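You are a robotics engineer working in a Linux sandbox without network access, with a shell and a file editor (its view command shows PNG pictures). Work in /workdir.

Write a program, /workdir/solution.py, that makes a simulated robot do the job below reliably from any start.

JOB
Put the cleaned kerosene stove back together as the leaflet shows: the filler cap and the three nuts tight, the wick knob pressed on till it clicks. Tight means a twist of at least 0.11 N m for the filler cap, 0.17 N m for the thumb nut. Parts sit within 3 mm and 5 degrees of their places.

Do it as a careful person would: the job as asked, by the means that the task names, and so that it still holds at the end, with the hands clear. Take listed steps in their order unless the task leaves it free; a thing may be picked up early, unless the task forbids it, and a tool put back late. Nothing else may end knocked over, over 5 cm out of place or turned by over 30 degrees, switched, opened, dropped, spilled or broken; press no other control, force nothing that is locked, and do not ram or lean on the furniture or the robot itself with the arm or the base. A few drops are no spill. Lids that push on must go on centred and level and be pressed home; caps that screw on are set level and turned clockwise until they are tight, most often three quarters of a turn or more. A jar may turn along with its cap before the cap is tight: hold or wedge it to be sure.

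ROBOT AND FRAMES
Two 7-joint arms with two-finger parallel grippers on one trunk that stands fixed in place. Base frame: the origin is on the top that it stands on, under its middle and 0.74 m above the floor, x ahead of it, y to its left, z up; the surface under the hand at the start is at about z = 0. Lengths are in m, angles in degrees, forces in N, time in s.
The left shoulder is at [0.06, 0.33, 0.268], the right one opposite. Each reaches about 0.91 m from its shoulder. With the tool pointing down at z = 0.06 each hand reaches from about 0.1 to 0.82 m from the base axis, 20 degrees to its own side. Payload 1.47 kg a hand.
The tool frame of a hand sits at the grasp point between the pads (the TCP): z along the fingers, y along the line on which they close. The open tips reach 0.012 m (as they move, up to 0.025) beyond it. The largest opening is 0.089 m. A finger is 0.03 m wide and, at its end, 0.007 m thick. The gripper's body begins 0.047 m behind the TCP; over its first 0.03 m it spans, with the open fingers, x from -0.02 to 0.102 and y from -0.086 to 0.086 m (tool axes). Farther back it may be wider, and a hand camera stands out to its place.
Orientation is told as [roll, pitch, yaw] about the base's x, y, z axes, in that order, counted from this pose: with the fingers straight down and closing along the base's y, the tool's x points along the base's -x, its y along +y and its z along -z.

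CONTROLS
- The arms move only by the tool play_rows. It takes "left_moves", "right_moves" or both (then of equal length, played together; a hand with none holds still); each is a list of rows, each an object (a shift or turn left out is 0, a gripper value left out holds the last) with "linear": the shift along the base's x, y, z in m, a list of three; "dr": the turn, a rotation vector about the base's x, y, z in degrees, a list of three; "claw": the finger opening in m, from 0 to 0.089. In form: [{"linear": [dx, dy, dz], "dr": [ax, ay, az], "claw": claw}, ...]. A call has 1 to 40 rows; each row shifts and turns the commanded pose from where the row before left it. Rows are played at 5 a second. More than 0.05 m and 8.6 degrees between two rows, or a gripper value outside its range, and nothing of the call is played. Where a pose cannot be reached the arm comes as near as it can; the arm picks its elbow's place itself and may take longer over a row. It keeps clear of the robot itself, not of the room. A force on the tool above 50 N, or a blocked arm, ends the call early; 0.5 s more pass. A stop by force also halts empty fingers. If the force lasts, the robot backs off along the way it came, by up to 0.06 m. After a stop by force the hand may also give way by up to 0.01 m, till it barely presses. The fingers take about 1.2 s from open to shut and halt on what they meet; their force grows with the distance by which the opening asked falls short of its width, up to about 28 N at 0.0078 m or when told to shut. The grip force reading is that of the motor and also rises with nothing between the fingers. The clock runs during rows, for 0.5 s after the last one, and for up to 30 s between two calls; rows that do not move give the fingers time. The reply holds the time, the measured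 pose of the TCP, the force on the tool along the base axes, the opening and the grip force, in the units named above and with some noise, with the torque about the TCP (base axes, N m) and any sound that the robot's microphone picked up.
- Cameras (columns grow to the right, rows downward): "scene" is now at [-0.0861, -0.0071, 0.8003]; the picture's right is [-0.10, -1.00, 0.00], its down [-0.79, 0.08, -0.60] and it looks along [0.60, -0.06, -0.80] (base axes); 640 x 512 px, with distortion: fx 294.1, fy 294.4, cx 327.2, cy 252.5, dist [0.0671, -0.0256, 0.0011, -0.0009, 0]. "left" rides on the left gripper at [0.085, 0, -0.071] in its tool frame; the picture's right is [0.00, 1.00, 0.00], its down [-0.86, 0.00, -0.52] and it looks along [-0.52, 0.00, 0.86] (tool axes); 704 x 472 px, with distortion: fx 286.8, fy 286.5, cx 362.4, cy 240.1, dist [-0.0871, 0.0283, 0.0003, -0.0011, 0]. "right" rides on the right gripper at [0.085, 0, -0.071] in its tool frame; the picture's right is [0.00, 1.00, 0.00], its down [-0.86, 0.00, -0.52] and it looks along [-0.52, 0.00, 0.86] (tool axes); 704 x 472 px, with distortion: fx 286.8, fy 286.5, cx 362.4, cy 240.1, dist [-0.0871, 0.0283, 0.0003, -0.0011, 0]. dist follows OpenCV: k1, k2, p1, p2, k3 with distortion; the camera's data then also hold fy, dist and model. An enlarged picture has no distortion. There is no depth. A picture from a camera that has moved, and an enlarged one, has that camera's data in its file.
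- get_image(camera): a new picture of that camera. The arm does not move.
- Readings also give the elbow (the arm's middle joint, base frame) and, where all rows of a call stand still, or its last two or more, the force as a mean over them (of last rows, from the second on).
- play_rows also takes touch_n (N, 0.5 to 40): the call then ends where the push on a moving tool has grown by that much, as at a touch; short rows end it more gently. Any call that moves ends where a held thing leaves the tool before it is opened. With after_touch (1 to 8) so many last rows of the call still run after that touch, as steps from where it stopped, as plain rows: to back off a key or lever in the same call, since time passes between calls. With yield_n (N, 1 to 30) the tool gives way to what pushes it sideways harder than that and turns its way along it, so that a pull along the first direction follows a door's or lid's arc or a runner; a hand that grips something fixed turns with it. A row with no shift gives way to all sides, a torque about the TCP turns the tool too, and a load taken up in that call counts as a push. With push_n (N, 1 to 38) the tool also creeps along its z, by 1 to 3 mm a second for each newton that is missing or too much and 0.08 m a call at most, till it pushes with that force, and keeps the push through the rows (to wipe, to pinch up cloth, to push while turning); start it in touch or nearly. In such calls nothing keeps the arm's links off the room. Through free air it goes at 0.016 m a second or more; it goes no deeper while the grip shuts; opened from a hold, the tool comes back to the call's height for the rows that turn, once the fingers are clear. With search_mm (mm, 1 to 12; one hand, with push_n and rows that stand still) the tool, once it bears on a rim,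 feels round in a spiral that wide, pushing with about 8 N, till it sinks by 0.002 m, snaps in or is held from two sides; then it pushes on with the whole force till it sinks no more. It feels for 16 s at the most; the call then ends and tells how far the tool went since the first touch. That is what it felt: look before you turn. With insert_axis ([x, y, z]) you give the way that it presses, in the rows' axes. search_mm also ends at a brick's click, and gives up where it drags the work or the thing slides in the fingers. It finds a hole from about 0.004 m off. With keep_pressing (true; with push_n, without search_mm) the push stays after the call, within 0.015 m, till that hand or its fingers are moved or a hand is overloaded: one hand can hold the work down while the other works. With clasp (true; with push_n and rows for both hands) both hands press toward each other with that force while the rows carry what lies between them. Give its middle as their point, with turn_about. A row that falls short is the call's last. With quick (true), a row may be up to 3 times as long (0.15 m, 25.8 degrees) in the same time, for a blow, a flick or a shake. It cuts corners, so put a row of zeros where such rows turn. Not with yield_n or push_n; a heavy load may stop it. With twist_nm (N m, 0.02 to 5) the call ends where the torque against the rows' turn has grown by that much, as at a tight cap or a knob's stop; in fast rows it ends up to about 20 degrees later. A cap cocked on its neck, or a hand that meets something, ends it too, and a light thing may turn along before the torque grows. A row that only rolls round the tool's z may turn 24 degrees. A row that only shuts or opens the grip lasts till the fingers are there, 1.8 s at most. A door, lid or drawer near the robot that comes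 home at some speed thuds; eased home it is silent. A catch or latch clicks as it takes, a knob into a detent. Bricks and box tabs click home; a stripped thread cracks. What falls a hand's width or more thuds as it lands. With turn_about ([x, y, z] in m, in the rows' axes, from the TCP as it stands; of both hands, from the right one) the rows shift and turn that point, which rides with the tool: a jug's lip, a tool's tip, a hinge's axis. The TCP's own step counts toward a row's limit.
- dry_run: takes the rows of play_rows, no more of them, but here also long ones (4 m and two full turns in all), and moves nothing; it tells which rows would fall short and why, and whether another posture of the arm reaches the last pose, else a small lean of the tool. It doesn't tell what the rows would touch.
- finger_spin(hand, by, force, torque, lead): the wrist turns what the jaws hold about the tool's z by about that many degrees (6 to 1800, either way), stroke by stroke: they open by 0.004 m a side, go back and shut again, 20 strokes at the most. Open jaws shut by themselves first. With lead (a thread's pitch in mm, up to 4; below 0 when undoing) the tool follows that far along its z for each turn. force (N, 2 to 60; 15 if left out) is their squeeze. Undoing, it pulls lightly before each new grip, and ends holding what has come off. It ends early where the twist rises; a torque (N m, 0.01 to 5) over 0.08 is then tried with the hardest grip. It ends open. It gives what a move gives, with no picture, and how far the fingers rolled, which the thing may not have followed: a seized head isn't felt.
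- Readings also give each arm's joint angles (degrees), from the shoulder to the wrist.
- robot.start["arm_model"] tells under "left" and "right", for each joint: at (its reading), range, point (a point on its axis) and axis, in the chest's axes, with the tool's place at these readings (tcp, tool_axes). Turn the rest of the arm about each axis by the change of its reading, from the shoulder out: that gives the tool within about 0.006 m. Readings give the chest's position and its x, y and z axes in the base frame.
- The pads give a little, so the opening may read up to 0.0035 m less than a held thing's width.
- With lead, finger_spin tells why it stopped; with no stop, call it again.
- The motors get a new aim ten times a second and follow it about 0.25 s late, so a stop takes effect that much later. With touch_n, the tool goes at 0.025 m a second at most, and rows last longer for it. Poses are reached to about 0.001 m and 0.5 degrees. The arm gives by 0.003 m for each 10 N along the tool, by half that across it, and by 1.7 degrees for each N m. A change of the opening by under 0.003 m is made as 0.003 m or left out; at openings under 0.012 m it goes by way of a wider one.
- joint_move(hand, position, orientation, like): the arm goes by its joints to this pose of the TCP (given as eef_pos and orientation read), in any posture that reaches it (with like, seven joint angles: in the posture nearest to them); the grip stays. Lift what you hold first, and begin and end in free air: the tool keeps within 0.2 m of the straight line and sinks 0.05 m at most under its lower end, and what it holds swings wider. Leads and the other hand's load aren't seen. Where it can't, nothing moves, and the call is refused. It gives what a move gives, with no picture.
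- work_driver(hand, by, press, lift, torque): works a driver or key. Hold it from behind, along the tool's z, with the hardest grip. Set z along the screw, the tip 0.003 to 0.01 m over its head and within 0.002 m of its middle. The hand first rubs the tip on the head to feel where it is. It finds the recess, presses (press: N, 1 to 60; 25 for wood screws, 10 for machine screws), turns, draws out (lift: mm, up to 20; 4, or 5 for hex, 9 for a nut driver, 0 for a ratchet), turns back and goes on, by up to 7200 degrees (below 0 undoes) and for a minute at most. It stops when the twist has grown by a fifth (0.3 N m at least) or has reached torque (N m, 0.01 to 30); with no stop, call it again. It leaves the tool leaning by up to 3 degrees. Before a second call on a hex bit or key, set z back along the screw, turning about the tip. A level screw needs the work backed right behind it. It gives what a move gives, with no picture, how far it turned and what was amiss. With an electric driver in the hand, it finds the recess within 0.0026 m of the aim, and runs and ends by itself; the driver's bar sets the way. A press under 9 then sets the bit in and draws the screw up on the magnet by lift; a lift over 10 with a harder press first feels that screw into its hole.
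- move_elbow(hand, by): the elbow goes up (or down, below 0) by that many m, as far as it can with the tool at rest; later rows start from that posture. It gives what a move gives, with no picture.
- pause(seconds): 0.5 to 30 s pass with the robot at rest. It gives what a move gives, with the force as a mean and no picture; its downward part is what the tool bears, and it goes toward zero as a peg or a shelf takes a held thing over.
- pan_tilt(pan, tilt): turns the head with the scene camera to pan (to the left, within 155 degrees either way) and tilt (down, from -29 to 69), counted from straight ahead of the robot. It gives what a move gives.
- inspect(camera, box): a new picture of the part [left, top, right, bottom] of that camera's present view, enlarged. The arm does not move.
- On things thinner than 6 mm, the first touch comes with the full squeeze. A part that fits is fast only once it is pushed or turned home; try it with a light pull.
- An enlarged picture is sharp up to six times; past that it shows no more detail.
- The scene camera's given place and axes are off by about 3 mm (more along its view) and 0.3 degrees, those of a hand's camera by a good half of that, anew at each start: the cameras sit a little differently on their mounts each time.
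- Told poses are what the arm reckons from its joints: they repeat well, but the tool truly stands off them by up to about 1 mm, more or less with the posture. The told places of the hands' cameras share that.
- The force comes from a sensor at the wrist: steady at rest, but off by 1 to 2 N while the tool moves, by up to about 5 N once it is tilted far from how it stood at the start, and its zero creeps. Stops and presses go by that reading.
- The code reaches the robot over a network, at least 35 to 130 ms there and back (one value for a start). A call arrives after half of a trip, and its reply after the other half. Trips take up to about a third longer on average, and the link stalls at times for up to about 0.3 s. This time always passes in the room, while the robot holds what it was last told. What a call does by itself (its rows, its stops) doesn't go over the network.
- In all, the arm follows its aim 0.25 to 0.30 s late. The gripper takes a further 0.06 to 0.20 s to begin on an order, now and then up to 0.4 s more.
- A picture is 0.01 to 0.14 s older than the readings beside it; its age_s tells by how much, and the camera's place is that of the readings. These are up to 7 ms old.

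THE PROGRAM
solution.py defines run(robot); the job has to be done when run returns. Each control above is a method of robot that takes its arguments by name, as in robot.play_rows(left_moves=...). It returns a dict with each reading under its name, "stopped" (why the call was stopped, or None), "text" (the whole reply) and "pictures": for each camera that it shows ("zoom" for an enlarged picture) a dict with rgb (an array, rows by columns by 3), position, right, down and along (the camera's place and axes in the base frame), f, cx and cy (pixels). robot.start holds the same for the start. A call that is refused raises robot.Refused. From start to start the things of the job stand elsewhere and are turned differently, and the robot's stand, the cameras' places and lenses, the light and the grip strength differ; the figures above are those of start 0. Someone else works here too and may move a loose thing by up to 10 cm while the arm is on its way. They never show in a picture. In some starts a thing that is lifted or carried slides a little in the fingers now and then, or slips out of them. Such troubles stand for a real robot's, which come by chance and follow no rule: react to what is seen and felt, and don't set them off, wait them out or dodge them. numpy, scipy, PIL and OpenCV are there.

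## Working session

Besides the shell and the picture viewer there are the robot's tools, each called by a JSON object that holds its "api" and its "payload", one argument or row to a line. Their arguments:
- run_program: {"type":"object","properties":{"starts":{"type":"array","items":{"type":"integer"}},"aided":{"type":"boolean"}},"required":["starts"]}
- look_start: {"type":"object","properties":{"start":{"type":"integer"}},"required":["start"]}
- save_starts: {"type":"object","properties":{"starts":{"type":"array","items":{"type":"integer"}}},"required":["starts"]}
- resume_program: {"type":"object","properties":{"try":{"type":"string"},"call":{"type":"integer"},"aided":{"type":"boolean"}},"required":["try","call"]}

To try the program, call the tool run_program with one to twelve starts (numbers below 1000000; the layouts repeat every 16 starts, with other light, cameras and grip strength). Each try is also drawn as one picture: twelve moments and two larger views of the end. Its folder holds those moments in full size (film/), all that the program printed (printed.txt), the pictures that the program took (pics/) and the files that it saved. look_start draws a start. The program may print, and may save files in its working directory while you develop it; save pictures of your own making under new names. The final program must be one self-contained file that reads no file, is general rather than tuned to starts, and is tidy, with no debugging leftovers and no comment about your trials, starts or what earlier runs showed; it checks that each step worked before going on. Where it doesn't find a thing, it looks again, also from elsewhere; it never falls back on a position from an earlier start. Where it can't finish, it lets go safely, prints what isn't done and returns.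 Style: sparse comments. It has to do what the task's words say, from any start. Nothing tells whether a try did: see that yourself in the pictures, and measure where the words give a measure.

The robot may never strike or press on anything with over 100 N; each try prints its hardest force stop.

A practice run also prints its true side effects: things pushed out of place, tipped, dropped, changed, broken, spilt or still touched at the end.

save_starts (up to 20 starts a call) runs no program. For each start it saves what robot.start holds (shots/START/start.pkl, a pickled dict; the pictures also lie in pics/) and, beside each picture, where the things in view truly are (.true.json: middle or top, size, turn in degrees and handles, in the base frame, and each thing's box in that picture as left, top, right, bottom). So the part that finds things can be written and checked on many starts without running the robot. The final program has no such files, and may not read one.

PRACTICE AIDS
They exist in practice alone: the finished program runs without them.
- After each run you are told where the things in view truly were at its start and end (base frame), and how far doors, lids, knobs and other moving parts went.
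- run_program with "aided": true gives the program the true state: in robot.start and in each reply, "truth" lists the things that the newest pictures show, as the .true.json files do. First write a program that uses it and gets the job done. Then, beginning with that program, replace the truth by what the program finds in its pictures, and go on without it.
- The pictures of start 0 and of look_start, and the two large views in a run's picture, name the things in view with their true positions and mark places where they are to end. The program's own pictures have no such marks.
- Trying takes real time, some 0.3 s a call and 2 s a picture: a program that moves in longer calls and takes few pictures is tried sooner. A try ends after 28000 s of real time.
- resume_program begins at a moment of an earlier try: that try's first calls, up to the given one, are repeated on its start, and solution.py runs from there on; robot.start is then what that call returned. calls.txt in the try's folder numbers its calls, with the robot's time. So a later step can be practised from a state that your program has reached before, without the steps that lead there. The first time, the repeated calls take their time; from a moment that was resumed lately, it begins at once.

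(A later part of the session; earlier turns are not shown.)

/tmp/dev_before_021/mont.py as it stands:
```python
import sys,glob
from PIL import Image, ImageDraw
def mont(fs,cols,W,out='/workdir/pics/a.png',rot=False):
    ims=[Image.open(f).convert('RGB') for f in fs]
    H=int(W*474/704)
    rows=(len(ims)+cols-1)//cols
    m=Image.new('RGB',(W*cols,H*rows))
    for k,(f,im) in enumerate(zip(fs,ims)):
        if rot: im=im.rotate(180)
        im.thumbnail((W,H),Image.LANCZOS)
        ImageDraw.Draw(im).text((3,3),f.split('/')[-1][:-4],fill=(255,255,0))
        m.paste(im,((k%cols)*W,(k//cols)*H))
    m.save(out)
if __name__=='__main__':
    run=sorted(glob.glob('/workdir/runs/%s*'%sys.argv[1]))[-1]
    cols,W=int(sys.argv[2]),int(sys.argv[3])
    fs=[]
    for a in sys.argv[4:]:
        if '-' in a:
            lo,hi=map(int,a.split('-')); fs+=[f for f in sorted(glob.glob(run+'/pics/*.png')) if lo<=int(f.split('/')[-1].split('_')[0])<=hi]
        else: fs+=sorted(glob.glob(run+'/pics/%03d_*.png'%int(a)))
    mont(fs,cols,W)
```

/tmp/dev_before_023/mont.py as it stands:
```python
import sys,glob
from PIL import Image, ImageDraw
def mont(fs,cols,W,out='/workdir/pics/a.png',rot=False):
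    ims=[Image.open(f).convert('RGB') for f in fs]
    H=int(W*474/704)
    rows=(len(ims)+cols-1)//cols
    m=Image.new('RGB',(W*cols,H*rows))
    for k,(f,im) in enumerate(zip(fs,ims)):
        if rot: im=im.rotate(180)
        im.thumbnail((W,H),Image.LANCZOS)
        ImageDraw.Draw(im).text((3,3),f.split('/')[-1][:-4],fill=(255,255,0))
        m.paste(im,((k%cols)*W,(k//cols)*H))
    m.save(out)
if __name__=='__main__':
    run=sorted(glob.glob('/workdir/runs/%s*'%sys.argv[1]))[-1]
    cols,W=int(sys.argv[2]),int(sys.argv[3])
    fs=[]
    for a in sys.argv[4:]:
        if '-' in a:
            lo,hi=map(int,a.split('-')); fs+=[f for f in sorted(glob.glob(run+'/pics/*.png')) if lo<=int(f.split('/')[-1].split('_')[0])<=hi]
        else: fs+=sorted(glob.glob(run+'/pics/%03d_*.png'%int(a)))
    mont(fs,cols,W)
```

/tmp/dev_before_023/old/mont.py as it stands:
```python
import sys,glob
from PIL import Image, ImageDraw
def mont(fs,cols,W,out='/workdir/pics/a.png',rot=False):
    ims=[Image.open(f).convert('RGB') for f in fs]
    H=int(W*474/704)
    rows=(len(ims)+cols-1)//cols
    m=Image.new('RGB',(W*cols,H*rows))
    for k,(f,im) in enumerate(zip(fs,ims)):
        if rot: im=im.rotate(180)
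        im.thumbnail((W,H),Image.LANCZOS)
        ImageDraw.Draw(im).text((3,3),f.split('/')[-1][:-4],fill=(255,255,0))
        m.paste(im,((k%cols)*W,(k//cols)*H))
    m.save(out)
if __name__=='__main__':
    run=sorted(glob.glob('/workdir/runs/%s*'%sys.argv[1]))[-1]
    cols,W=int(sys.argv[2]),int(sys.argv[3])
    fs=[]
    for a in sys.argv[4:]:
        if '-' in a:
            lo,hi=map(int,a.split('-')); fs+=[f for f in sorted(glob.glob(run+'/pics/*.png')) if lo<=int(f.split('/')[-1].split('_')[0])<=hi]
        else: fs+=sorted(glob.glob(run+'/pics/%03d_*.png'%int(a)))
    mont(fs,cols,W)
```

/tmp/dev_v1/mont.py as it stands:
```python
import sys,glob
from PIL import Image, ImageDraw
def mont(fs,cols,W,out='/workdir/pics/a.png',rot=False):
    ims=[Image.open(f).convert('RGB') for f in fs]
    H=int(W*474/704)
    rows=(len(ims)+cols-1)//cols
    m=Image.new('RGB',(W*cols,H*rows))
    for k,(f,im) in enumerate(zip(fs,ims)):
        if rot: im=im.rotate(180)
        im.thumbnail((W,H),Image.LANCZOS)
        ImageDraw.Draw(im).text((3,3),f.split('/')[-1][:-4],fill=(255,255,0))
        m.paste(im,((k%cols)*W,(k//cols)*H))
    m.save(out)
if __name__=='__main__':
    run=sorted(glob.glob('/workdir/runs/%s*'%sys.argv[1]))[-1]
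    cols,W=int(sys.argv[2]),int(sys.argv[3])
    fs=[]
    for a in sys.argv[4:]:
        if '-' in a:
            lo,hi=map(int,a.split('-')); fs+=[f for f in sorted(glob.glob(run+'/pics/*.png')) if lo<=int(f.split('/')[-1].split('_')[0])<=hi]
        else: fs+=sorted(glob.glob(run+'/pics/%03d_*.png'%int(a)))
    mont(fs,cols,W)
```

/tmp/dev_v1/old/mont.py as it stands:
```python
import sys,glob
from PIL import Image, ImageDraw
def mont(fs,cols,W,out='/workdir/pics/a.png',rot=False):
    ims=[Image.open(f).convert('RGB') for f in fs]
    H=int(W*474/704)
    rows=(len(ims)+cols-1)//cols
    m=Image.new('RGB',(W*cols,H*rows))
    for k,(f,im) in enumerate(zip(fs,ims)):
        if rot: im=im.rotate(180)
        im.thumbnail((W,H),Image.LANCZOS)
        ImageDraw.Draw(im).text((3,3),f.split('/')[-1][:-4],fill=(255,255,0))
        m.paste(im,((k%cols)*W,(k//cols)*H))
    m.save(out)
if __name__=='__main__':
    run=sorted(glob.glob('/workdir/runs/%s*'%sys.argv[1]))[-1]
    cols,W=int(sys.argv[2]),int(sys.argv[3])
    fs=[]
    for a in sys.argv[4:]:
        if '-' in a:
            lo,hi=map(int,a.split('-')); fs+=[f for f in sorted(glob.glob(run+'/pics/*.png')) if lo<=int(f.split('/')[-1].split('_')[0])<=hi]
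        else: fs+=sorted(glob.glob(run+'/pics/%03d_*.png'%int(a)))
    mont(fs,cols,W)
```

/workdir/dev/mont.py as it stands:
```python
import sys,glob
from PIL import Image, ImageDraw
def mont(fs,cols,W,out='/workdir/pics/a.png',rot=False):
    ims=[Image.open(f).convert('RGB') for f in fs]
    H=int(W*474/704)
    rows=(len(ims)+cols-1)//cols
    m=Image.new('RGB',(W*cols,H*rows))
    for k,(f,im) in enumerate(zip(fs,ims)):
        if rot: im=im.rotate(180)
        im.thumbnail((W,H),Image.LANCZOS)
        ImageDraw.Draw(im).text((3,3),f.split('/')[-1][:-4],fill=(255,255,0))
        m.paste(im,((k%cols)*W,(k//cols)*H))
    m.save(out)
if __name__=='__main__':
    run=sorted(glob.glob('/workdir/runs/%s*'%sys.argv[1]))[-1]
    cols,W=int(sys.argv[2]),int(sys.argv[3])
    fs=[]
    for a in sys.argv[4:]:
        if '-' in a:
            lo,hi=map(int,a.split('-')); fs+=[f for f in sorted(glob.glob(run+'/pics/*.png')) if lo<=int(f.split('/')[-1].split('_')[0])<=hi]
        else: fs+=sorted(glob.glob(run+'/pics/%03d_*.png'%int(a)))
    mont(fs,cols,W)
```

```bash
cd /workdir; sed -n 860,1250p solution.py
```

```text
        return tuple(np.moveaxis(np.clip(cells, 0, self.CELLS - 1), -1, 0))

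    def height(self, point):
        return self.maps[2][self.cells(point)]

    def grazes(self, points):
        """Whether a link of the arm round these points would touch something."""
        return (points[:, 2] - self.maps[46][self.cells(points)] < 0.055).any()

    def headroom(self, poses, points, margins):
        """How far the points stay above everything, for each margin and pose."""
        poses = np.asarray(poses)
        points = points @ poses[:, :3, :3].transpose(0, 2, 1) + poses[:, None, :3, 3]
        cells = self.cells(points)
        return np.array([(points[..., 2] - self.maps[margin][cells]).min(1) for margin in margins])

    def crowding(self, poses, opening):
        """A cost for bringing the hand straight down to each of the poses; infinite where it would touch."""
        fingers, *rest = (shape.skin(6 * MM) for shape in gripper(round(opening / MM)))
        tight = np.vstack([self.headroom(poses, fingers, (2, 4)) < 1 * MM,
                           self.headroom(poses, np.vstack(rest), (4, 8, 16)) < np.c_[[3, 6, 12]] * MM])
        return np.where(tight, np.c_[[np.inf, 1.0, np.inf, 2.0, 0.7]], 0).sum(0)

    def costs(self, arm, part, T, grasp, opening, rise):
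        """The cost of the grasp at each spin about the axis of the part at T, from up to rise above."""
        poses = T @ part.spins @ grasp
        cost = np.array([arm.effort(P, rise, self) if able else np.inf for P, able in zip(poses, downward(poses))])
        able = np.isfinite(cost)
        if able.any():
            cost[able] += self.crowding(poses[able], opening)
        return cost


def strokes(cost):
    """For each spin, how many steps a clockwise turn can go on from there."""
    able = np.isfinite(cost)
    return np.array([np.argmin(np.r_[np.roll(able, -1 - i)[::-1], False]) - 1 for i in range(len(able))])


ABOVE = TANK.height + 0.022
SAFE, HIGH = 0.33, 0.40


def in_hand(part, views, held, others):
    """The pose of a held part, which may have slid or swung in the fingers."""
    shape, lever = part.shape, part.hold[2] * np.array([0.08, 0.02, 0, 0, 0, 0])
    sigma = np.r_[3 * MM, 1.5 * MM, 3 * MM, np.radians([1.0, 4.0, 2 * (shape is PLATE)]) + 1e-9] + lever
    slid = [raised(held, -by) for by in np.arange(0, part.depth + shape.height - part.hold[2], 5 * MM)]
    swung = [T @ pose(turn(Y, by), part.hold) @ pose(at=-part.hold) for T in slid[::2] for by in range(-48, 49, 6)]
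    guesses = slid + [T for _, T in rank(views, shape, swung, 0.008, others)[:4]]
    fits = [polish(views, shape, T, sigma if T is held else 2 * sigma, others) for T in [held, *guesses[1:]]]
    return max(fits, key=lambda T: support(views, shape, T, others)[0] + 0.04 * (T is fits[0]))


class Scene:
    """Knows where everything is, and moves the hands about between it."""

    def __init__(self, robot):
        self.arms = left, right = Arm(robot, "left"), Arm(robot, "right")
        left.other, right.other = right, left
        self.parts, self.stove, self.bumps = make_parts(), TANK, []
        self.tank = self.leaflet = None

    def due(self):
        return next((part for part in self.parts if not part.done), None)

    def where(self, part):
        return part.at if part.place is None else self.tank @ part.place

    def on_stove(self, T):
        return gap(T[:3, 3], self.tank[:3, 3]) < TANK.radius

    def things(self, but=None):
        """The stove as far as it is built, then the other parts whose places are known."""
        known = [(part.shape, self.where(part)) for part in self.parts if part is not but and not part.done]
        return [(shape, T) for shape, T in [(self.stove, self.tank), *known] if T is not None]

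    def near(self, point, but=None):
        """What may hide something at the point."""
        return [(shape, T) for shape, T in self.things(but) if gap(T[:3, 3], point) < shape.radius + 0.2]

    def terrain(self, *more, but=None):
        return Terrain([*self.things(but), (LEAFLET, self.leaflet), *self.bumps, *more])

    def seats(self, part):
        """The vacant places of a part, in the tank's frame."""
        taken = [other.place[:3, 3] for other in self.parts if other.shape is part.shape and other.place is not None]
        return [shift(*xy * MM, part.seat) for xy in part.places if all(gap(xy * MM, at) > 0.01 for at in taken)]

    def travel(self, arm, goal, claw=None):
        """Up, across and down to goal, no higher than it takes to stay well clear."""
        terrain, openings = self.terrain(), np.linspace(arm.opening, arm.opening if claw is None else claw, 3)
        points = [shape.skin(10 * MM) for opening in set(np.round(openings / MM)) for shape in gripper(opening)]
        points = np.vstack(points + ([carry(inv(arm.grasp), arm.part.shape.skin(6 * MM))] if arm.part else []))
        lowest = max(arm.aim[2, 3], goal[2, 3])
        for height in np.arange(lowest, max(lowest, 0.45) + MM, 0.015):
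            up, down = arm.ascent(arm.aim, height), arm.ascent(goal, height)[::-1]
            if terrain.headroom([up[-1], *arm.path(down[0], 0.015, 6, up[-1])], points, [16]).min() > 0.02:
                break
        if up[1:]:
            arm.go(*up[1:])
        arm.go(down[0], claw=claw)
        if down[1:]:
            arm.go(*down[1:])

    def stand_by(self, arm):
        """Takes an idle hand aside, to where its camera sees the stove."""
        at = np.array([0.42, 0.48 * arm.side, SAFE])
        goal = pose(turn(Z, bearing(self.tank[:3, 3] - at)) @ turn(Y, -35) @ DOWN, at)
        if np.linalg.norm(arm.aim[:3, 3] - at) > 0.01:
            self.travel(arm, goal, claw=OPEN)

    def circle(self, arm, point, half, height, back):
        """Enlarged pictures of a point from three sides, the hand that far above it and back from it."""
        views, terrain = [], self.terrain()
        points = np.vstack([shape.skin(10 * MM) for shape in gripper(round(OPEN / MM))])
        for winding in (90, 180, 270)[::1 if arm.winding(arm.aim) < 180 else -1]:
            T = upright(arm.outward(point) + winding, point + height * Z) @ shift(x=back)
            for T in (arm.within_reach(raised(T, rise)) for rise in np.arange(0, 0.3, 0.02)):
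                if terrain.headroom([T], points, [16]).min() > 0.03 and arm.clearance(arm.posture(T)) > 0.025:
                    break
            self.travel(arm, T, claw=OPEN)
            views.append(arm.look(point, half))
        return views

    def find_tank(self, views, guess, distance, spin):
        """Looks for the tank within that distance and turn of a guess; returns whether it is there."""
        offsets = itertools.product(np.arange(-distance, distance + 0.01, 0.04), repeat=2)
        found = rank(views, self.stove, [shift(*xy) @ guess for xy in offsets], 0.025)[0][1]
        T = polish(views, self.stove, pose(guess[:3, :3], found[:3, 3] * [1, 1, 0]), freedom(10, 0, 0, 0))
        T = max((T @ spun(a) for a in range(-spin, spin, 3)), key=lambda T: support(views, self.stove, T)[1])
        T = polish(views, self.stove, T, SLIDING)
        share = support(views, self.stove, T)[0]
        if share > (0.4 if self.tank is None else support(views, self.stove, self.tank)[0] + 0.05):
            self.tank = T
        return self.tank is T

    def calibrate(self, arm):
        """Measures the tank, and how the arm's camera sits."""
        views = self.circle(arm, self.tank[:3, 3] + 0.09 * Z, 0.13, 0.16, 0)
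        if support(views, TANK, polish(views, TANK, self.tank, SLIDING))[0] < 0.3:
            self.find_tank(views[-1:], self.tank, 0.12, 60)
            views = self.circle(arm, self.tank[:3, 3] + 0.09 * Z, 0.13, 0.16, 0)
        T = polish(views, TANK, self.tank, SLIDING, coarsest=40, sway=freedom(4, 4, 0.4, 0.4))
        self.tank = max((T @ spun(a) for a in (0, 120, 240)), key=lambda T: support(views, TANK, T)[1])

    def fit(self, part, views, middle):
        """The pose of a part whose middle is about known, and its support."""
        shape, others = part.shape, self.near(middle, part)
        rots = [turn(Z, a) for a in range(0, 120, 6)] if shape is PLATE else sphere(15, 90 if shape in REVERSIBLE else 180)
        T, share = search(views, shape, [shape.posed(middle, rot) for rot in rots], 0.008 + 0.2 * shape.size,
                          freedom(10, 10, 15, 10 * (shape is PLATE)), others, 8)
        return part.tidied(T), share

    def study(self, part):
        """Makes sure of a part's pose from three sides."""
        middle = part.shape.middle(part.at)
        arm = self.arms[int(middle[1] < 0)]
        self.stand_by(arm.other)
        views = self.circle(arm, middle, 1.3 * part.shape.size + 0.01, 0.08 + part.shape.size, 0.05)
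        T, share = self.fit(part, views, middle)
        if share < 0.35:
            part.ghosts.append(middle)
            part.lose(middle)
            raise Retry("it is no longer there")
        part.at, part.doubtful = T, False

    def confirm(self, part, arm):
        """Checks from close by that the part still lies where it was seen, and refines its pose."""
        middle = part.shape.middle(part.at)
        views, others = [arm.look(middle, 1.4 * part.shape.size + 0.005)], self.near(middle, part)
        spin = 5 * (part.shape is PLATE)
        sigma = freedom(3, 1, 0, spin) if tilt(part.at) < 0.01 else freedom(2, 2, 1, spin)
        T = polish(views, part.shape, part.at, sigma, others)
        if support(views, part.shape, T, others)[0] < 0.3:
            part.lose(middle)
            raise Retry("it is no longer there")
        part.at = T

    def track(self, arm):
        """Measures the stove again, as it slides easily."""
        views, others = [arm.look(self.tank[:3, 3] + 0.1 * Z, 0.14)], self.near(self.tank[:3, 3])[1:]
        if arm.part:
            others.append((arm.part.shape, arm.pose @ inv(arm.grasp)))
        T = polish(views, self.stove, self.tank, freedom(5, 0, 0, 2), others, coarsest=40)
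        lost = support(views, self.stove, T, others)[0] < 0.22
        if lost and self.find_tank([arm.look(), arm.other.look()], self.tank, 0.12, 60):
            raise Retry("the tank has moved")
        self.tank = T
        return views[0]

    def sight(self, arm, target):
        """Measures the stove, and the part in the hand over its target, from two sides."""
        part, shape, wide = arm.part, arm.part.shape, self.track(arm)
        held = arm.pose @ inv(arm.grasp)
        points = np.vstack([carry(held, shape.points), target])
        centre = (points.min(0) + points.max(0)) / 2
        half = np.linalg.norm(points - centre, axis=1).max()
        own, side = arm.look(shape.middle(held), 1.2 * shape.size + 0.015), arm.other.look(centre, half + 0.04)
        stove = self.near(target)
        others = [*stove[1:], (shape, held)]
        self.tank = polish([wide, own], self.stove, self.tank, freedom(2, 0, 0, 1), others, coarsest=100)
        side.mount = side.mount.copy()
        polish([side], self.stove, self.tank, FIXED, others, coarsest=100, sway=freedom(3, 0, 0, 0))
        T = in_hand(part, [own, side], held, stove)
        arm.grasp = inv(T) @ arm.pose
        if angle(T[:3, 2], held[:3, 2]) > 12:
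            raise Retry("it has turned in the fingers")

    def sits(self, part, place, views, needed, above=0.0):
        """Whether the views show the part in that place on the stove, or up to so far above it."""
        seat = self.tank @ place
        others = self.near(seat[:3, 3], part)
        T = polish(views, part.shape, raised(seat, above / 2), freedom(3, 6, 5, 0), others)
        off, share = part.shape.middle(T) - part.shape.middle(seat), support(views, part.shape, T, others)[0]
        return share > needed and np.hypot(*off[:2]) < 3.5 * MM and -4 * MM < off[2] < above + 3.5 * MM and tilt(T) < 5

    def close_ups(self, part, place, arm):
        """Pictures of a place on the stove from all round."""
        middle, half = part.shape.middle(self.tank @ place), 1.2 * part.shape.size + 0.02
        self.stand_by(arm.other)
        views = self.circle(arm, middle, half, ABOVE + 0.04 - middle[2], 0.02)
        self.track(arm)
        return views

    def examine(self, part, arm):
        """Checks that the part sits in its place, from more sides if in doubt."""
        middle = part.shape.middle(self.where(part))
        views = [a.look(middle, 1.2 * part.shape.size + 0.02) for a in (arm, arm.other)]
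        return (self.sits(part, part.place, views, 0.4)
                or self.sits(part, part.place, self.close_ups(part, part.place, arm), 0.33))


CELL = 4 * MM
GRID = np.stack(np.meshgrid(np.arange(0.1, 0.8, CELL), np.arange(-0.7, 0.7, CELL), [0], indexing="ij"), -1)[:, :, 0]
LYING = [turn(Z, a) @ turn(Y, 90) for a in range(0, 180, 20)]
WORK = np.array([0.53, 0.0, 0.0])
LIKELY, SURE = 0.38, 0.56


def from_above(view, image):
    """An image of the view as a map of the table top."""
    uv = view.project(GRID)
    return lookup(image, uv) * view.inside(uv)


def table_colour(view):
    uv = view.project(GRID[50:135])
    colours = lookup(view.log, uv)[view.inside(uv)]
    r, g, b = colours.T
    wood = (r - g > 0.02) & (r - g < 0.25) & (g - b > 0.08)
    colours = colours[wood] if wood.mean() > 0.05 else colours
    return np.median(colours[colours.mean(1) >= np.percentile(colours.mean(1), 40)], 0)


def bare_table(view):
    """The cells that show plain wood, well away from any edge."""
    colours = lookup(cv2.GaussianBlur(view.log, (0, 0), 1), view.project(GRID))
    contrast = np.linalg.norm(cv2.morphologyEx(colours, cv2.MORPH_GRADIENT, np.ones((3, 3))), axis=2)
    return ndimage.binary_erosion((from_above(view, view.tint("wood")) > 0.5) & (contrast < 0.12), iterations=2)


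def leaflet_foot(views):
    """The pose of the middle of the leaflet's lower edge."""
    paper = sum(from_above(view, view.tint("paper")) for view in views)
    window, fits = GRID[:121, :121] - GRID[60, 60], []
    for yaw in range(-45, 46):
        x, y, _ = np.moveaxis(window @ turn(Z, yaw), -1, 0)
        kernel = (np.abs(x) < 0.02) * (np.abs(y) < 0.232) * np.where((x < 0) & (np.abs(y) < 0.212), 1.0, -1.0)
        score = cv2.filter2D(paper, -1, kernel)
        fits.append((score.max(), pose(turn(Z, yaw), GRID[np.unravel_index(score.argmax(), score.shape)])))
    return max(fits, key=lambda fit: fit[0])[1]


class Finder(Scene):
    """Looks for the things on the table."""

    def __init__(self, robot):
        super().__init__(robot)
        self.bare, self.top = np.zeros(GRID.shape[:2], bool), None

    def overview(self, arm):
        view = arm.look()
        view.table = arm.table = table_colour(view)
        return view

    def survey(self):
        for arm in self.arms:
            arm.go(arm.ascent(arm.aim, SAFE)[-1])
        for dx in (0, -0.06, 0.05):
            for arm in self.arms:
                arm.go(upright(180 + 90 * arm.side, WORK + [dx, 0.2 * arm.side, HIGH]), claw=OPEN)
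            views = [self.overview(arm) for arm in self.arms]
            self.leaflet = leaflet_foot(views)
            if self.find_tank(views, shift(*WORK), 0.2, 180):
                break
        else:
            raise GiveUp("the tank is nowhere to be seen")
        for arm in self.arms:
            arm.ledge = carry(self.leaflet, LEDGE)
        self.stand_by(self.arms[1])
        scans = []
        for arm in self.arms:
            self.calibrate(arm)
            scans.append(self.scan(arm, WORK + 0.315 * arm.side * Y))
        for shape in sorted({part.shape for part in self.parts}, key=lambda shape: -shape.size):
            self.identify([part for part in self.parts if part.shape is shape], scans)
        for part in self.parts:
            self.find(part)

    def scan(self, arm, centre, height=HIGH):
        """Two views down on the table round a point, from opposite sides."""
        views = []
        for way in (-arm.side, arm.side):
            self.travel(arm, arm.within_reach(upright(180 + 90 * way, centre + [0, 0.13 * way, height])), claw=OPEN)
            views.append(self.overview(arm))
            self.bare |= bare_table(views[-1])
        labels, _ = ndimage.label(self.bare)
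        areas = np.bincount(labels[self.bare])
        self.top = cv2.convexHull(GRID[areas[labels] > areas.max() / 8][:, :2].astype(np.float32))
        return arm, views, centre

    def taken(self, part, T):
        """Whether a thing that is known already accounts for a part seen at T."""
        known = [(other.shape, self.where(other)) for other in self.parts if other is not part]
        return any(np.linalg.norm(shape.middle(P) - part.shape.middle(T)) < 0.7 * min(shape.size, part.shape.size)
                   and (shape is part.shape or not self.on_stove(P)) for shape, P in known if P is not None)

    def possible(self, part, point):
        """Whether a part can be at a point: on the table, or on the stove if it was lost over it."""
        if self.on_stove(pose(at=point)):
            return part.last is not None and gap(part.last, self.tank[:3, 3]) < 0.2
        x, y, _ = carry(inv(self.leaflet), point)
        return (x > 0 or abs(y) > 0.21) and cv2.pointPolygonTest(self.top, tuple(point[:2]), True) > -0.03

    def seeds(self, part, scans, rots):
        """Rough poses at which the part may lie, the likeliest first, with the scans that show them."""
        def mask(view):
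            return cv2.dilate(view.tint(part.tint) * (1 - view.silhouette(known)), np.ones((5, 5)))

        known = [(LEAFLET, self.leaflet), *((shape, T) for shape, T in self.things(part) if not self.on_stove(T))]
        terrain, ranked, seeds = self.terrain(), [], []
        for scan in scans:
            _, views, centre = scan
            cells = [centre + [x, y, 0] for x in np.arange(-0.23, 0.22, 0.04) for y in np.arange(-0.3, 0.33, 0.04)]
            cells = [cell + Z * terrain.height(cell) * self.on_stove(pose(at=cell))
                     for cell in cells if self.possible(part, cell)]
            guesses = [part.resting(cell + 5 * MM * Z, rot) for cell in cells for rot in rots]
            if guesses:
                scores = rank(views, part.shape, guesses, 0.024, [(self.stove, self.tank)], mask)
                ranked += [(score, T, scan) for score, T in scores]
        for _, T, scan in sorted(ranked, key=lambda item: -item[0])[:200]:
            middle = part.shape.middle(T)
            apart = all(gap(middle, part.shape.middle(other)) > max(part.shape.radius, 0.02) for other, _ in seeds)
            if apart and self.possible(part, middle) and not self.taken(part, T):
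                seeds.append((T, scan))
        return seeds

    def identify(self, parts, scans):
        """Gives parts of one kind the best of the poses that an enlarged picture bears out."""
        part, fits = parts[0], []
        for rots in ([np.eye(3)], LYING)[:1 if part.shape is PLATE else 2]:
            for seed, (arm, views, _) in self.seeds(part, scans, rots)[:len(parts) + 4]:
                middle, low = part.shape.middle(seed), min(part.shape.radius, part.shape.height / 2)
                middle = views[1].at_height(views[1].project(middle), max(middle[2], low))
                views, others = [arm.look(middle, 1.5 * part.shape.size + 0.015), views[0]], self.near(middle, part)
                T, share = self.fit(part, views, middle)
                firm = firmness(views[0], part.shape, T, others)
                tinted = colour_share(views, part.shape, T, part.tint, others)
                share = (2 * share + firm) / 3
                share -= max(0.45 - tinted, 0) + 0.2 * any(gap(part.shape.middle(T), ghost) < 0.02 for ghost in part.ghosts)
                rests = -0.015 < part.lowest(T) < (0.21 if self.on_stove(T) else 0.03)
                if share > LIKELY and rests and self.possible(part, part.shape.middle(T)):
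                    fits.append((share, T))
                if self.assign(parts, fits) > SURE:
                    return

    def assign(self, parts, fits):
        """Hands out the best fits; returns the support of the poorest that was needed."""
        for part in parts:
            part.at, part.doubtful = None, True
        waiting = list(parts)
        for share, T in sorted(fits, key=lambda fit: -fit[0]):
            if not self.taken(waiting[0], T):
                part = waiting.pop(0)
                part.at, part.doubtful = T, share < SURE or tilt(T) > 0.01
                if not waiting:
                    return share
        return 0

    def find(self, part):
```

```bash
cd /workdir; sed -n 1250,1626p solution.py
```

```text
    def find(self, part):
        """Looks for a part whose place is not known, first near where it was last seen."""
        last = WORK if part.last is None else part.last * [1, 1, 0]
        sides = sorted((WORK + 0.315 * side * Y for side in (1, -1)), key=lambda centre: gap(centre, last))
        near = np.clip(last, [0.45, -0.35, 0], [0.58, 0.35, 0])
        centres = near, sides[0] - 0.06 * X, WORK, sides[1], sides[0] + 0.04 * X
        for centre, height in zip(centres, (HIGH, 0.35, 0.37, 0.35, 0.3)):
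            if part.at is None:
                arm = self.arms[int(centre[1] < 0)]
                self.stand_by(arm.other)
                self.identify([part], [self.scan(arm, centre, height)])
        return part.at is not None

    def free_spots(self, part):
        """Points of bare table to either side, clear of everything, the roomiest first."""
        terrain = self.terrain()
        clear = self.bare & (terrain.maps[16][terrain.cells(GRID)] < MM)
        room = np.minimum(ndimage.distance_transform_edt(clear) * CELL, part.shape.size + 0.04)
        offset = np.abs(np.abs(GRID) - [0.5, 0.4, 0])
        usable = (room > part.shape.radius) & (offset < 0.17).all(2)
        if part is not self.due() and self.due().at is not None:
            usable &= np.linalg.norm(GRID - self.due().at[:3, 3], axis=2) > 0.24
        score, spots = np.where(usable, room - 0.05 * np.linalg.norm(offset, axis=2), -1), []
        while len(spots) < 8 and score.max() > -1:
            spots.append(GRID[np.unravel_index(score.argmax(), score.shape)])
            score[np.linalg.norm(GRID - spots[-1], axis=2) < 0.08] = -1
        return spots


class Job(Finder):
    """Moves the parts."""

    def plan(self, part, start, goals):
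        """The cheapest arm, pose of the part's frame and grasp that take it from start to a goal, or None."""
        ground = GROUND, shift(*part.shape.middle(start)[:2], part.lowest(start))
        terrain, best = self.terrain(ground, (part.shape, start), but=part), (np.inf,)
        grasps = [(cost, grasp) for cost, grasp in part.grasps()
                  if any(downward(goal @ part.spins @ grasp).any() for goal in goals)]
        for (cost, grasp), arm, T in itertools.product(grasps, self.arms, part.ways_round(start)):
            if cost >= best[0]:
                break
            picks = terrain.costs(arm, part, T, grasp, part.opening, self.lift(part, T))
            cost += picks.min() + 10 * max(-arm.side * T[1, 3], 0)
            if cost < best[0]:
                cost += self.placing(terrain, arm, part, goals, grasp)[0]
            if cost < best[0]:
                best = cost, arm, T @ part.spins[picks.argmin()], grasp
        return best[1:] or None

    def lift(self, part, T):
        """How far a part at T has to rise to be free."""
        return ABOVE - part.lowest(T) if self.on_stove(T) else 0.045

    def placing(self, terrain, arm, part, goals, grasp):
        """The cost and the pose of the part for the best goal and spin at which to set it down."""
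        best = np.inf, None
        for goal in goals:
            cost = terrain.costs(arm, part, goal, grasp, part.release, self.lift(part, goal))
            if part.twist and self.on_stove(goal):
                cost = cost + 12 / (strokes(cost) + 2)
            if cost.min() < best[0]:
                best = cost.min(), goal @ part.spins[cost.argmin()]
        return best

    def destinations(self, part, drop=3.5 * MM):
        """Its seats, if it is due; then poses just over the table, upright, lying and upside down, that each lead
        on to those before."""
        goals = [self.tank @ place for place in self.seats(part)]
        if part is self.due():
            yield goals
        spots = self.free_spots(part)
        for lean, yaws in ((0, [0]), (90, [180, 130, 230]), (180, [0]))[:1 if part.shape is PLATE else 3]:
            poses = (part.resting(spot, turn(Z, yaw) @ turn(Y, lean)) for spot in spots for yaw in yaws)
            goals = [raised(T, drop) for T in poses if self.plan(part, T, goals[:4])]
            yield goals

    def choose(self, part):
        """The part with a plan for it; else, once a fresh look has not helped, a neighbour that may be in the way."""
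        def room(other):
            return gap(other.at[:3, 3], part.shape.middle(part.at)) - other.shape.radius - 0.5 * other.shape.height

        neighbours = [other for other in self.parts if other is not part and other.at is not None and room(other) < 0.1]
        for candidate in [part, *sorted(neighbours, key=room)][:None if part.tries > 1 else 1]:
            if candidate.doubtful:
                self.study(candidate)
            for goals in self.destinations(candidate):
                plan = self.plan(candidate, candidate.at, goals)
                if plan:
                    return candidate, *plan
        part.lose(part.at[:3, 3])
        self.bumps = []
        raise Retry("no hand can take it where it lies")

    def pick(self, part, arm, at, grasp):
        part.at = at
        self.stand_by(arm.other)
        top = TANK.height if self.on_stove(part.at) else carry(part.at, part.shape.points)[:, 2].max()
        rise = top + 0.03 - carry(part.at @ grasp, Z * finger_tip(part.opening))[2]
        self.travel(arm, raised(part.at @ grasp, rise), claw=part.opening)
        self.confirm(part, arm)
        self.reach(arm, part, part.at @ grasp, rise)
        arm.clasp(part)
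        grasp, self.bumps = inv(part.at) @ arm.pose, []
        arm.part, arm.grasp = part, grasp @ shift(y=carry(inv(grasp), part.hold)[1])
        arm.free, part.at = arm.aim[2, 3] + self.lift(part, part.at), None
        arm.withdraw(0.035 if part.shape is POST else 0.012)

    def reach(self, arm, part, tool, rise):
        """Lowers the open fingers round a part."""
        arm.free, rise = arm.aim[2, 3], min(rise - 0.02, 2 * part.shape.size)
        arm.steer(raised(tool, rise))
        if arm.feel(-rise, 4, 0.004):
            arm.step(MM * Z)
            overlap = part.shape.height - part.hold[2] + part.depth
            if arm.pose[2, 3] - tool[2, 3] > (0.7 * overlap if self.bumps else 0.5 * part.depth + 3 * MM):
                self.bumps.append((fingertips(arm.opening), arm.pose))
                raise Retry("the fingers met something beside it")

    def deliver(self, part, arm):
        terrain = self.terrain()
        options = (self.placing(terrain, arm, part, goals, arm.grasp)[1] for goals in self.destinations(part, 6 * MM))
        goal = next((T for T in options if T is not None), None)
        if goal is None:
            raise GiveUp(f"there is no room to set the {part.name} down")
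        self.travel(arm, raised(goal, self.lift(part, goal)) @ arm.grasp)
        if self.on_stove(goal):
            self.mount(part, arm, inv(self.tank) @ goal)
        else:
            self.set_down(part, arm, goal)

    def set_down(self, part, arm, goal):
        arm.free, rest = arm.aim[2, 3] + 0.02, arm.settle()
        arm.feel((goal @ arm.grasp)[2, 3] - arm.aim[2, 3] - 0.013, 3, 0.003)
        arm.unload(rest)
        part.at, part.doubtful = arm.pose @ inv(arm.grasp), True
        arm.jaws(part.opening)
        arm.withdraw()

    def mount(self, part, arm, place):
        """Puts the held part in its place, which is given in the tank's frame."""
        arm.free, arm.heard = arm.aim[2, 3], ""
        self.hover(part, arm, place, ABOVE)
        if part.entry + 0.04 < ABOVE:
            if arm.feel(part.entry + 0.015 - ABOVE):
                raise Retry("it met something over its place")
            self.hover(part, arm, place, part.entry + 0.015)
        rest, tool = arm.settle(), self.tank @ place @ arm.grasp
        self.enter(part, arm, tool)
        short = self.lower(part, arm, tool, rest)
        if short > 0.012 and part.tries < 3:
            raise Retry("it jams on its way down")
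        if part.shape is NUT:
            room = strokes(self.terrain().costs(arm, part, arm.aim @ inv(arm.grasp), arm.grasp, part.release, 0))[0]
            self.stroke(arm, arm.aim @ inv(arm.grasp), arm.grasp, min(10 * room, 90))
        arm.unload(rest)
        part.place, part.clicked = place, "snap" in arm.heard
        arm.jaws(part.release)
        arm.free = arm.aim[2, 3] + ABOVE - carry(arm.aim, Z * finger_tip(part.release))[2]
        arm.withdraw()

    def hover(self, part, arm, place, height):
        """Brings the held part over its place, by sight."""
        for _ in range(4):
            self.sight(arm, carry(self.tank @ place, Z * (part.entry - part.seat)))
            tool = raised(self.tank @ place, height - part.seat) @ arm.grasp
            move, spin = difference(arm.pose, tool)
            arm.play(arm.path(tool, 0.01, 3))
            if np.linalg.norm(move[:2]) < 2.5 * MM and np.linalg.norm(spin) < 2:
                break

    def enter(self, part, arm, tool):
        """Dabs the held part on what guides it until it goes on."""
        entry = raised(tool, part.entry - part.seat)
        arm.steer(raised(entry, 3 * MM), inv(arm.grasp)[:3, 3])
        for seek in (lambda: arm.feel(-9 * MM, 4, 0.0015), lambda: arm.push(6, search_mm=4)):
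            seek()
            arm.settle()
            if arm.pose[2, 3] < entry[2, 3] - 2.5 * MM:
                return
        raise Retry("it would not go on")

    def lower(self, part, arm, tool, rest):
        """Slides the held part down toward its seat, easing off side loads; returns how far short it stayed."""
        stuck = 0
        while stuck < (1 if part.twist or part.shape is KNOB else 3):
            load, height = arm.settle() - rest, arm.pose[2, 3] - tool[2, 3]
            if np.linalg.norm(load[:2]) > 1.2:
                arm.step(np.clip(load * [1, 1, 0] * 0.25, -1, 1) * MM)
            touched = arm.feel(-min(height + 3 * MM, 0.035), 3 + stuck, 0.004 if height > 0.03 else 0.002)
            if touched and arm.pose[2, 3] - tool[2, 3] < 1.5 * MM or height < -3 * MM:
                break
            stuck = stuck + 1 if height - (arm.pose[2, 3] - tool[2, 3]) < 1 * MM else 0
        return arm.pose[2, 3] - tool[2, 3]

    def stance(self, part, seat, grasps):
        """The best arm and one of the grasps for working on a part that is on the stove."""
        terrain, best = self.terrain(), (np.inf,)
        for (cost, grasp), arm in itertools.product(grasps, self.arms):
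            if cost < best[0]:
                placing, T = self.placing(terrain, arm, part, [seat], grasp)
                cost += placing + 2 * (arm is not self.busy())
                if cost < best[0]:
                    best = cost, arm, inv(seat) @ T @ grasp
        if len(best) == 1:
            raise GiveUp(f"no hand can get at the {part.name}")
        self.stand_by(best[1].other)
        return best[1:]

    def busy(self):
        return min(self.arms, key=lambda arm: gap(arm.aim[:3, 3], self.tank[:3, 3]))

    def press(self, part):
        """Pushes the knob home with shut fingers; where they lean, their lowest edge goes on its middle."""
        seat, tip = self.where(part), finger_tip(0)
        touches = [(abs(abs(lean) - 10 * (part.tries > 1)) / 15,
                    pose(turn(Y, lean) @ DOWN, Z * part.shape.height) @ shift(np.sign(lean) * 0.011, 0, -tip))
                   for lean in range(-30, 31, 10)]
        arm, touch = self.stance(part, seat, touches)
        self.travel(arm, raised(seat @ touch, ABOVE - part.seat - part.shape.height), claw=0)
        arm.free = arm.aim[2, 3]
        arm.steer(raised(seat @ touch, 0.016))
        rest, arm.heard = arm.settle(), ""
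        arm.feel(-0.02, 3, 0.002)
        moves = []
        while len(moves) < 24 and not re.search("snap|click", arm.heard):
            load = arm.settle() - rest
            if load[2] > 38:
                break
            moves.append(np.r_[np.clip(load[:2] * 0.3, -1.5, 1.5), -2] * MM)
            if arm.step(moves[-1]):
                moves = []
                break
        arm.play([pose(at=-back) @ arm.aim for back in np.cumsum(moves[::-1], axis=0)])
        part.clicked = bool(re.search("snap|click", arm.heard))
        arm.withdraw(0.005)

    def stroke(self, arm, T, grasp, span):
        """Turns the part at T clockwise under a light push; returns whether a growing twist ended that."""
        poses = [raised(T, -(2 + a / 150) * MM) @ spun(-a) @ grasp for a in np.linspace(0, span, int(span / 7.5) + 2)]
        return arm.play(poses, twist_nm=0.14)

    def nip(self, part, arm, T, grasp, span, rest):
        """Turns the part at T on in small steps till it is well tight; returns the highest twist."""
        turned = twist = most = 0.0
        while turned < min(span, 50 if most > 0.05 else 15) and most < 1.25 * part.twist + 0.025:
            turned += 1.5 if twist > 0.04 or turned < 6 else 3
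            arm.play([raised(T, -MM) @ spun(-turned) @ grasp] * 3)
            twist = arm.twist(T[:3, 3]) - rest
            most = max(most, twist)
        return most

    def tighten(self, part):
        """Screws the part down stroke by stroke; returns whether it came tight under a fresh grip."""
        place = raised(part.place, 1.5 * MM)
        arm, grasp = self.stance(part, self.tank @ place, part.grasps())
        rise = ABOVE + 0.01 - carry(self.tank @ place @ grasp, Z * finger_tip(part.release))[2]
        self.travel(arm, raised(self.tank @ place @ grasp, rise), claw=part.release)
        self.track(arm)
        self.reach(arm, part, self.tank @ place @ grasp, rise)
        span = np.clip(10 * strokes(self.terrain().costs(arm, part, self.tank @ place, grasp, part.release, 0))[0], 20, 270)
        resists, tight, total = False, False, 0
        for count in range(70):
            if count % 6 == 0:
                self.track(arm)
            T = self.tank @ place
            arm.steer(T @ grasp)
            rest = arm.twist(T[:3, 3])
            arm.clasp(part)
            if resists:
                twist = self.nip(part, arm, T, grasp, span, rest)
                resists, tight = twist > 0.06, twist > part.twist + 0.035
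            else:
                resists = self.stroke(arm, T, grasp, span) or arm.twist(T[:3, 3]) - rest > 0.06
            arm.jaws(part.release)
            turned = (lean_and_yaw(T @ grasp)[1] - lean_and_yaw(arm.aim)[1] + 20) % 360 - 20
            total += turned
            if tight or total > 3000:
                break
            step = 16 if angle(arm.aim[:3, 2], -Z) < 1 else 8
            arm.play([T @ spun(-a) @ grasp for a in np.linspace(turned, 0, int(abs(turned) / step) + 2)])
        arm.withdraw(0.012)
        return tight

    def recall(self, part):
        """Whether a part that was lost over the stove has fallen into a place of its own."""
        for place in self.seats(part):
            if part.last is not None and gap(part.last, (self.tank @ place)[:3, 3]) < part.shape.radius + 0.04:
                views = self.close_ups(part, place, self.busy())
                if self.sits(part, place, views, 0.45, 8 * MM * (part.shape in (KNOB, CAP, NUT))):
                    part.place = place
                    return True
        return False

    def bring(self, part):
        """Gets a part to its place from wherever it is, by way of the table if need be."""
        for _ in range(6):
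            if not any(arm.part for arm in self.arms):
                if part.at is None and self.recall(part):
                    return
                if not self.find(part):
                    raise GiveUp(f"the {part.name} is nowhere to be seen")
                self.pick(*self.choose(part))
            for arm in self.arms:
                if arm.part:
                    self.deliver(arm.part, arm)
            if part.place is not None:
                return
        raise Retry("it never got to the stove")

    def install(self, part):
        part.tries += 1
        if part.place is None:
            self.bring(part)
        if part.twist and not self.tighten(part):
            raise Retry("it does not come tight")
        if part.shape is KNOB and not part.clicked:
            self.press(part)
        if not self.examine(part, self.busy()):
            if part.twist or part.clicked:
                raise Retry("it does not sit as it should")
            part.lose(self.where(part)[:3, 3])
            raise Retry("it is not in its place")
        if part.shape is KNOB and not part.clicked:
            raise Retry("it has not clicked")
        part.done, self.stove = True, self.stove.joined(part.shape, part.place[:3, 3])

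    def recover(self):
        """Brings the hands back into free air."""
        for arm in self.arms:
            if arm.free and not arm.part:
                arm.jaws(arm.opening + 8 * MM)
            arm.withdraw()

    def attempt(self, name, step, *arguments):
        for _ in range(7):
            try:
                self.recover()
                return step(*arguments)
            except GiveUp:
                raise
            except Exception as trouble:
                print(f"{name}: {trouble}")
        raise GiveUp(f"{name}: failed seven times")

    def let_go(self):
        """Sets down whatever a hand still holds, and takes both hands aside."""
        for arm in self.arms:
            if arm.part:
                part = arm.part
                spots = itertools.chain([[pose(at=spot) for spot in self.free_spots(part)]], self.destinations(part, 6 * MM))
                goals = (self.placing(self.terrain(), arm, part, goals, arm.grasp)[1] for goals in spots)
                goal = next((T for T in goals if T is not None and not self.on_stove(T)), None)
                if goal is None:
                    goal = arm.aim @ inv(arm.grasp)
                    goal = raised(goal, -part.lowest(goal))
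                else:
                    self.travel(arm, raised(goal, self.lift(part, goal)) @ arm.grasp)
                self.set_down(part, arm, goal)
        if self.tank is not None:
            for arm in sorted(self.arms, key=lambda arm: arm is not self.busy()):
                self.stand_by(arm)


def run(robot):
    job = Job(robot)
    try:
        job.attempt("survey", job.survey)
        for part in job.parts:
            job.attempt(part.name, job.install, part)
    except GiveUp as trouble:
        print(trouble)
    try:
        job.attempt("clearing the hands", job.let_go)
    except GiveUp as trouble:
        print(trouble)
    left = [part.name for part in job.parts if not part.done]
    print("Not done: " + ", ".join(left) if left else "The stove is assembled.")
```

```bash
cd /workdir; ls runs/025_start106/pics | sed -n 1,400p | awk -F_ '$1>=630 && $1<=960' | grep png | tr '\n' ' '; echo; cat mont.py; sed -n 636,680p runs/025_start106/calls.txt | cut -c1-220
```

```text
630_zoom.png 631_zoom.png 632_zoom.png 635_zoom.png 636_zoom.png 637_zoom.png 656_zoom.png 657_zoom.png 662_zoom.png 664_zoom.png 666_zoom.png 667_zoom.png 669_zoom.png 671_zoom.png 674_zoom.png 675_zoom.png 678_zoom.png 681_zoom.png 682_zoom.png 
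636 1010.6 s inspect
637 1014.0 s play_rows
638 1014.9 s move_elbow
639 1014.9 s inspect
640 1021.4 s play_rows
641 1022.3 s move_elbow
642 1024.1 s play_rows
643 1025.0 s move_elbow
644 1025.0 s inspect
645 1028.5 s play_rows
646 1028.5 s inspect
647 1031.9 s play_rows
648 1032.0 s inspect
649 1032.0 s inspect
650 1034.7 s play_rows
651 1039.5 s play_rows
652 1039.5 s inspect
653 1045.2 s play_rows
654 1045.2 s inspect
655 1048.6 s inspect
656 1053.8 s play_rows
657 1055.1 s play_rows
658 1055.1 s inspect
659 1058.6 s play_rows
660 1058.6 s inspect
661 1062.0 s play_rows
662 1063.2 s move_elbow
663 1063.2 s inspect
664 1071.4 s play_rows
665 1073.2 s play_rows
666 1073.3 s inspect
667 1075.0 s play_rows
668 1075.8 s play_rows
669 1077.7 s play_rows
670 1079.0 s play_rows
671 1080.4 s play_rows
672 1081.7 s play_rows
673 1082.8 s play_rows
674 1082.9 s inspect
675 1083.5 s inspect
676 1083.5 s inspect
677 1088.8 s play_rows
678 1089.7 s play_rows
679 1089.8 s inspect
680 1090.4 s inspectcat: mont.py: No such file or directory
```

```bash
cd /workdir/dev; cat mont.py; python3 mont.py 025_start106 3 640 656 657 662 664 666 667 880 881 885
```

```text
import sys,glob
from PIL import Image, ImageDraw
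def mont(fs,cols,W,out='/workdir/pics/a.png',rot=False):
    ims=[Image.open(f).convert('RGB') for f in fs]
    H=int(W*474/704)
    rows=(len(ims)+cols-1)//cols
    m=Image.new('RGB',(W*cols,H*rows))
    for k,(f,im) in enumerate(zip(fs,ims)):
        if rot: im=im.rotate(180)
        im.thumbnail((W,H),Image.LANCZOS)
        ImageDraw.Draw(im).text((3,3),f.split('/')[-1][:-4],fill=(255,255,0))
        m.paste(im,((k%cols)*W,(k//cols)*H))
    m.save(out)
if __name__=='__main__':
    run=sorted(glob.glob('/workdir/runs/%s*'%sys.argv[1]))[-1]
    cols,W=int(sys.argv[2]),int(sys.argv[3])
    fs=[]
    for a in sys.argv[4:]:
        if '-' in a:
            lo,hi=map(int,a.split('-')); fs+=[f for f in sorted(glob.glob(run+'/pics/*.png')) if lo<=int(f.split('/')[-1].split('_')[0])<=hi]
        else: fs+=sorted(glob.glob(run+'/pics/%03d_*.png'%int(a)))
    mont(fs,cols,W)
```

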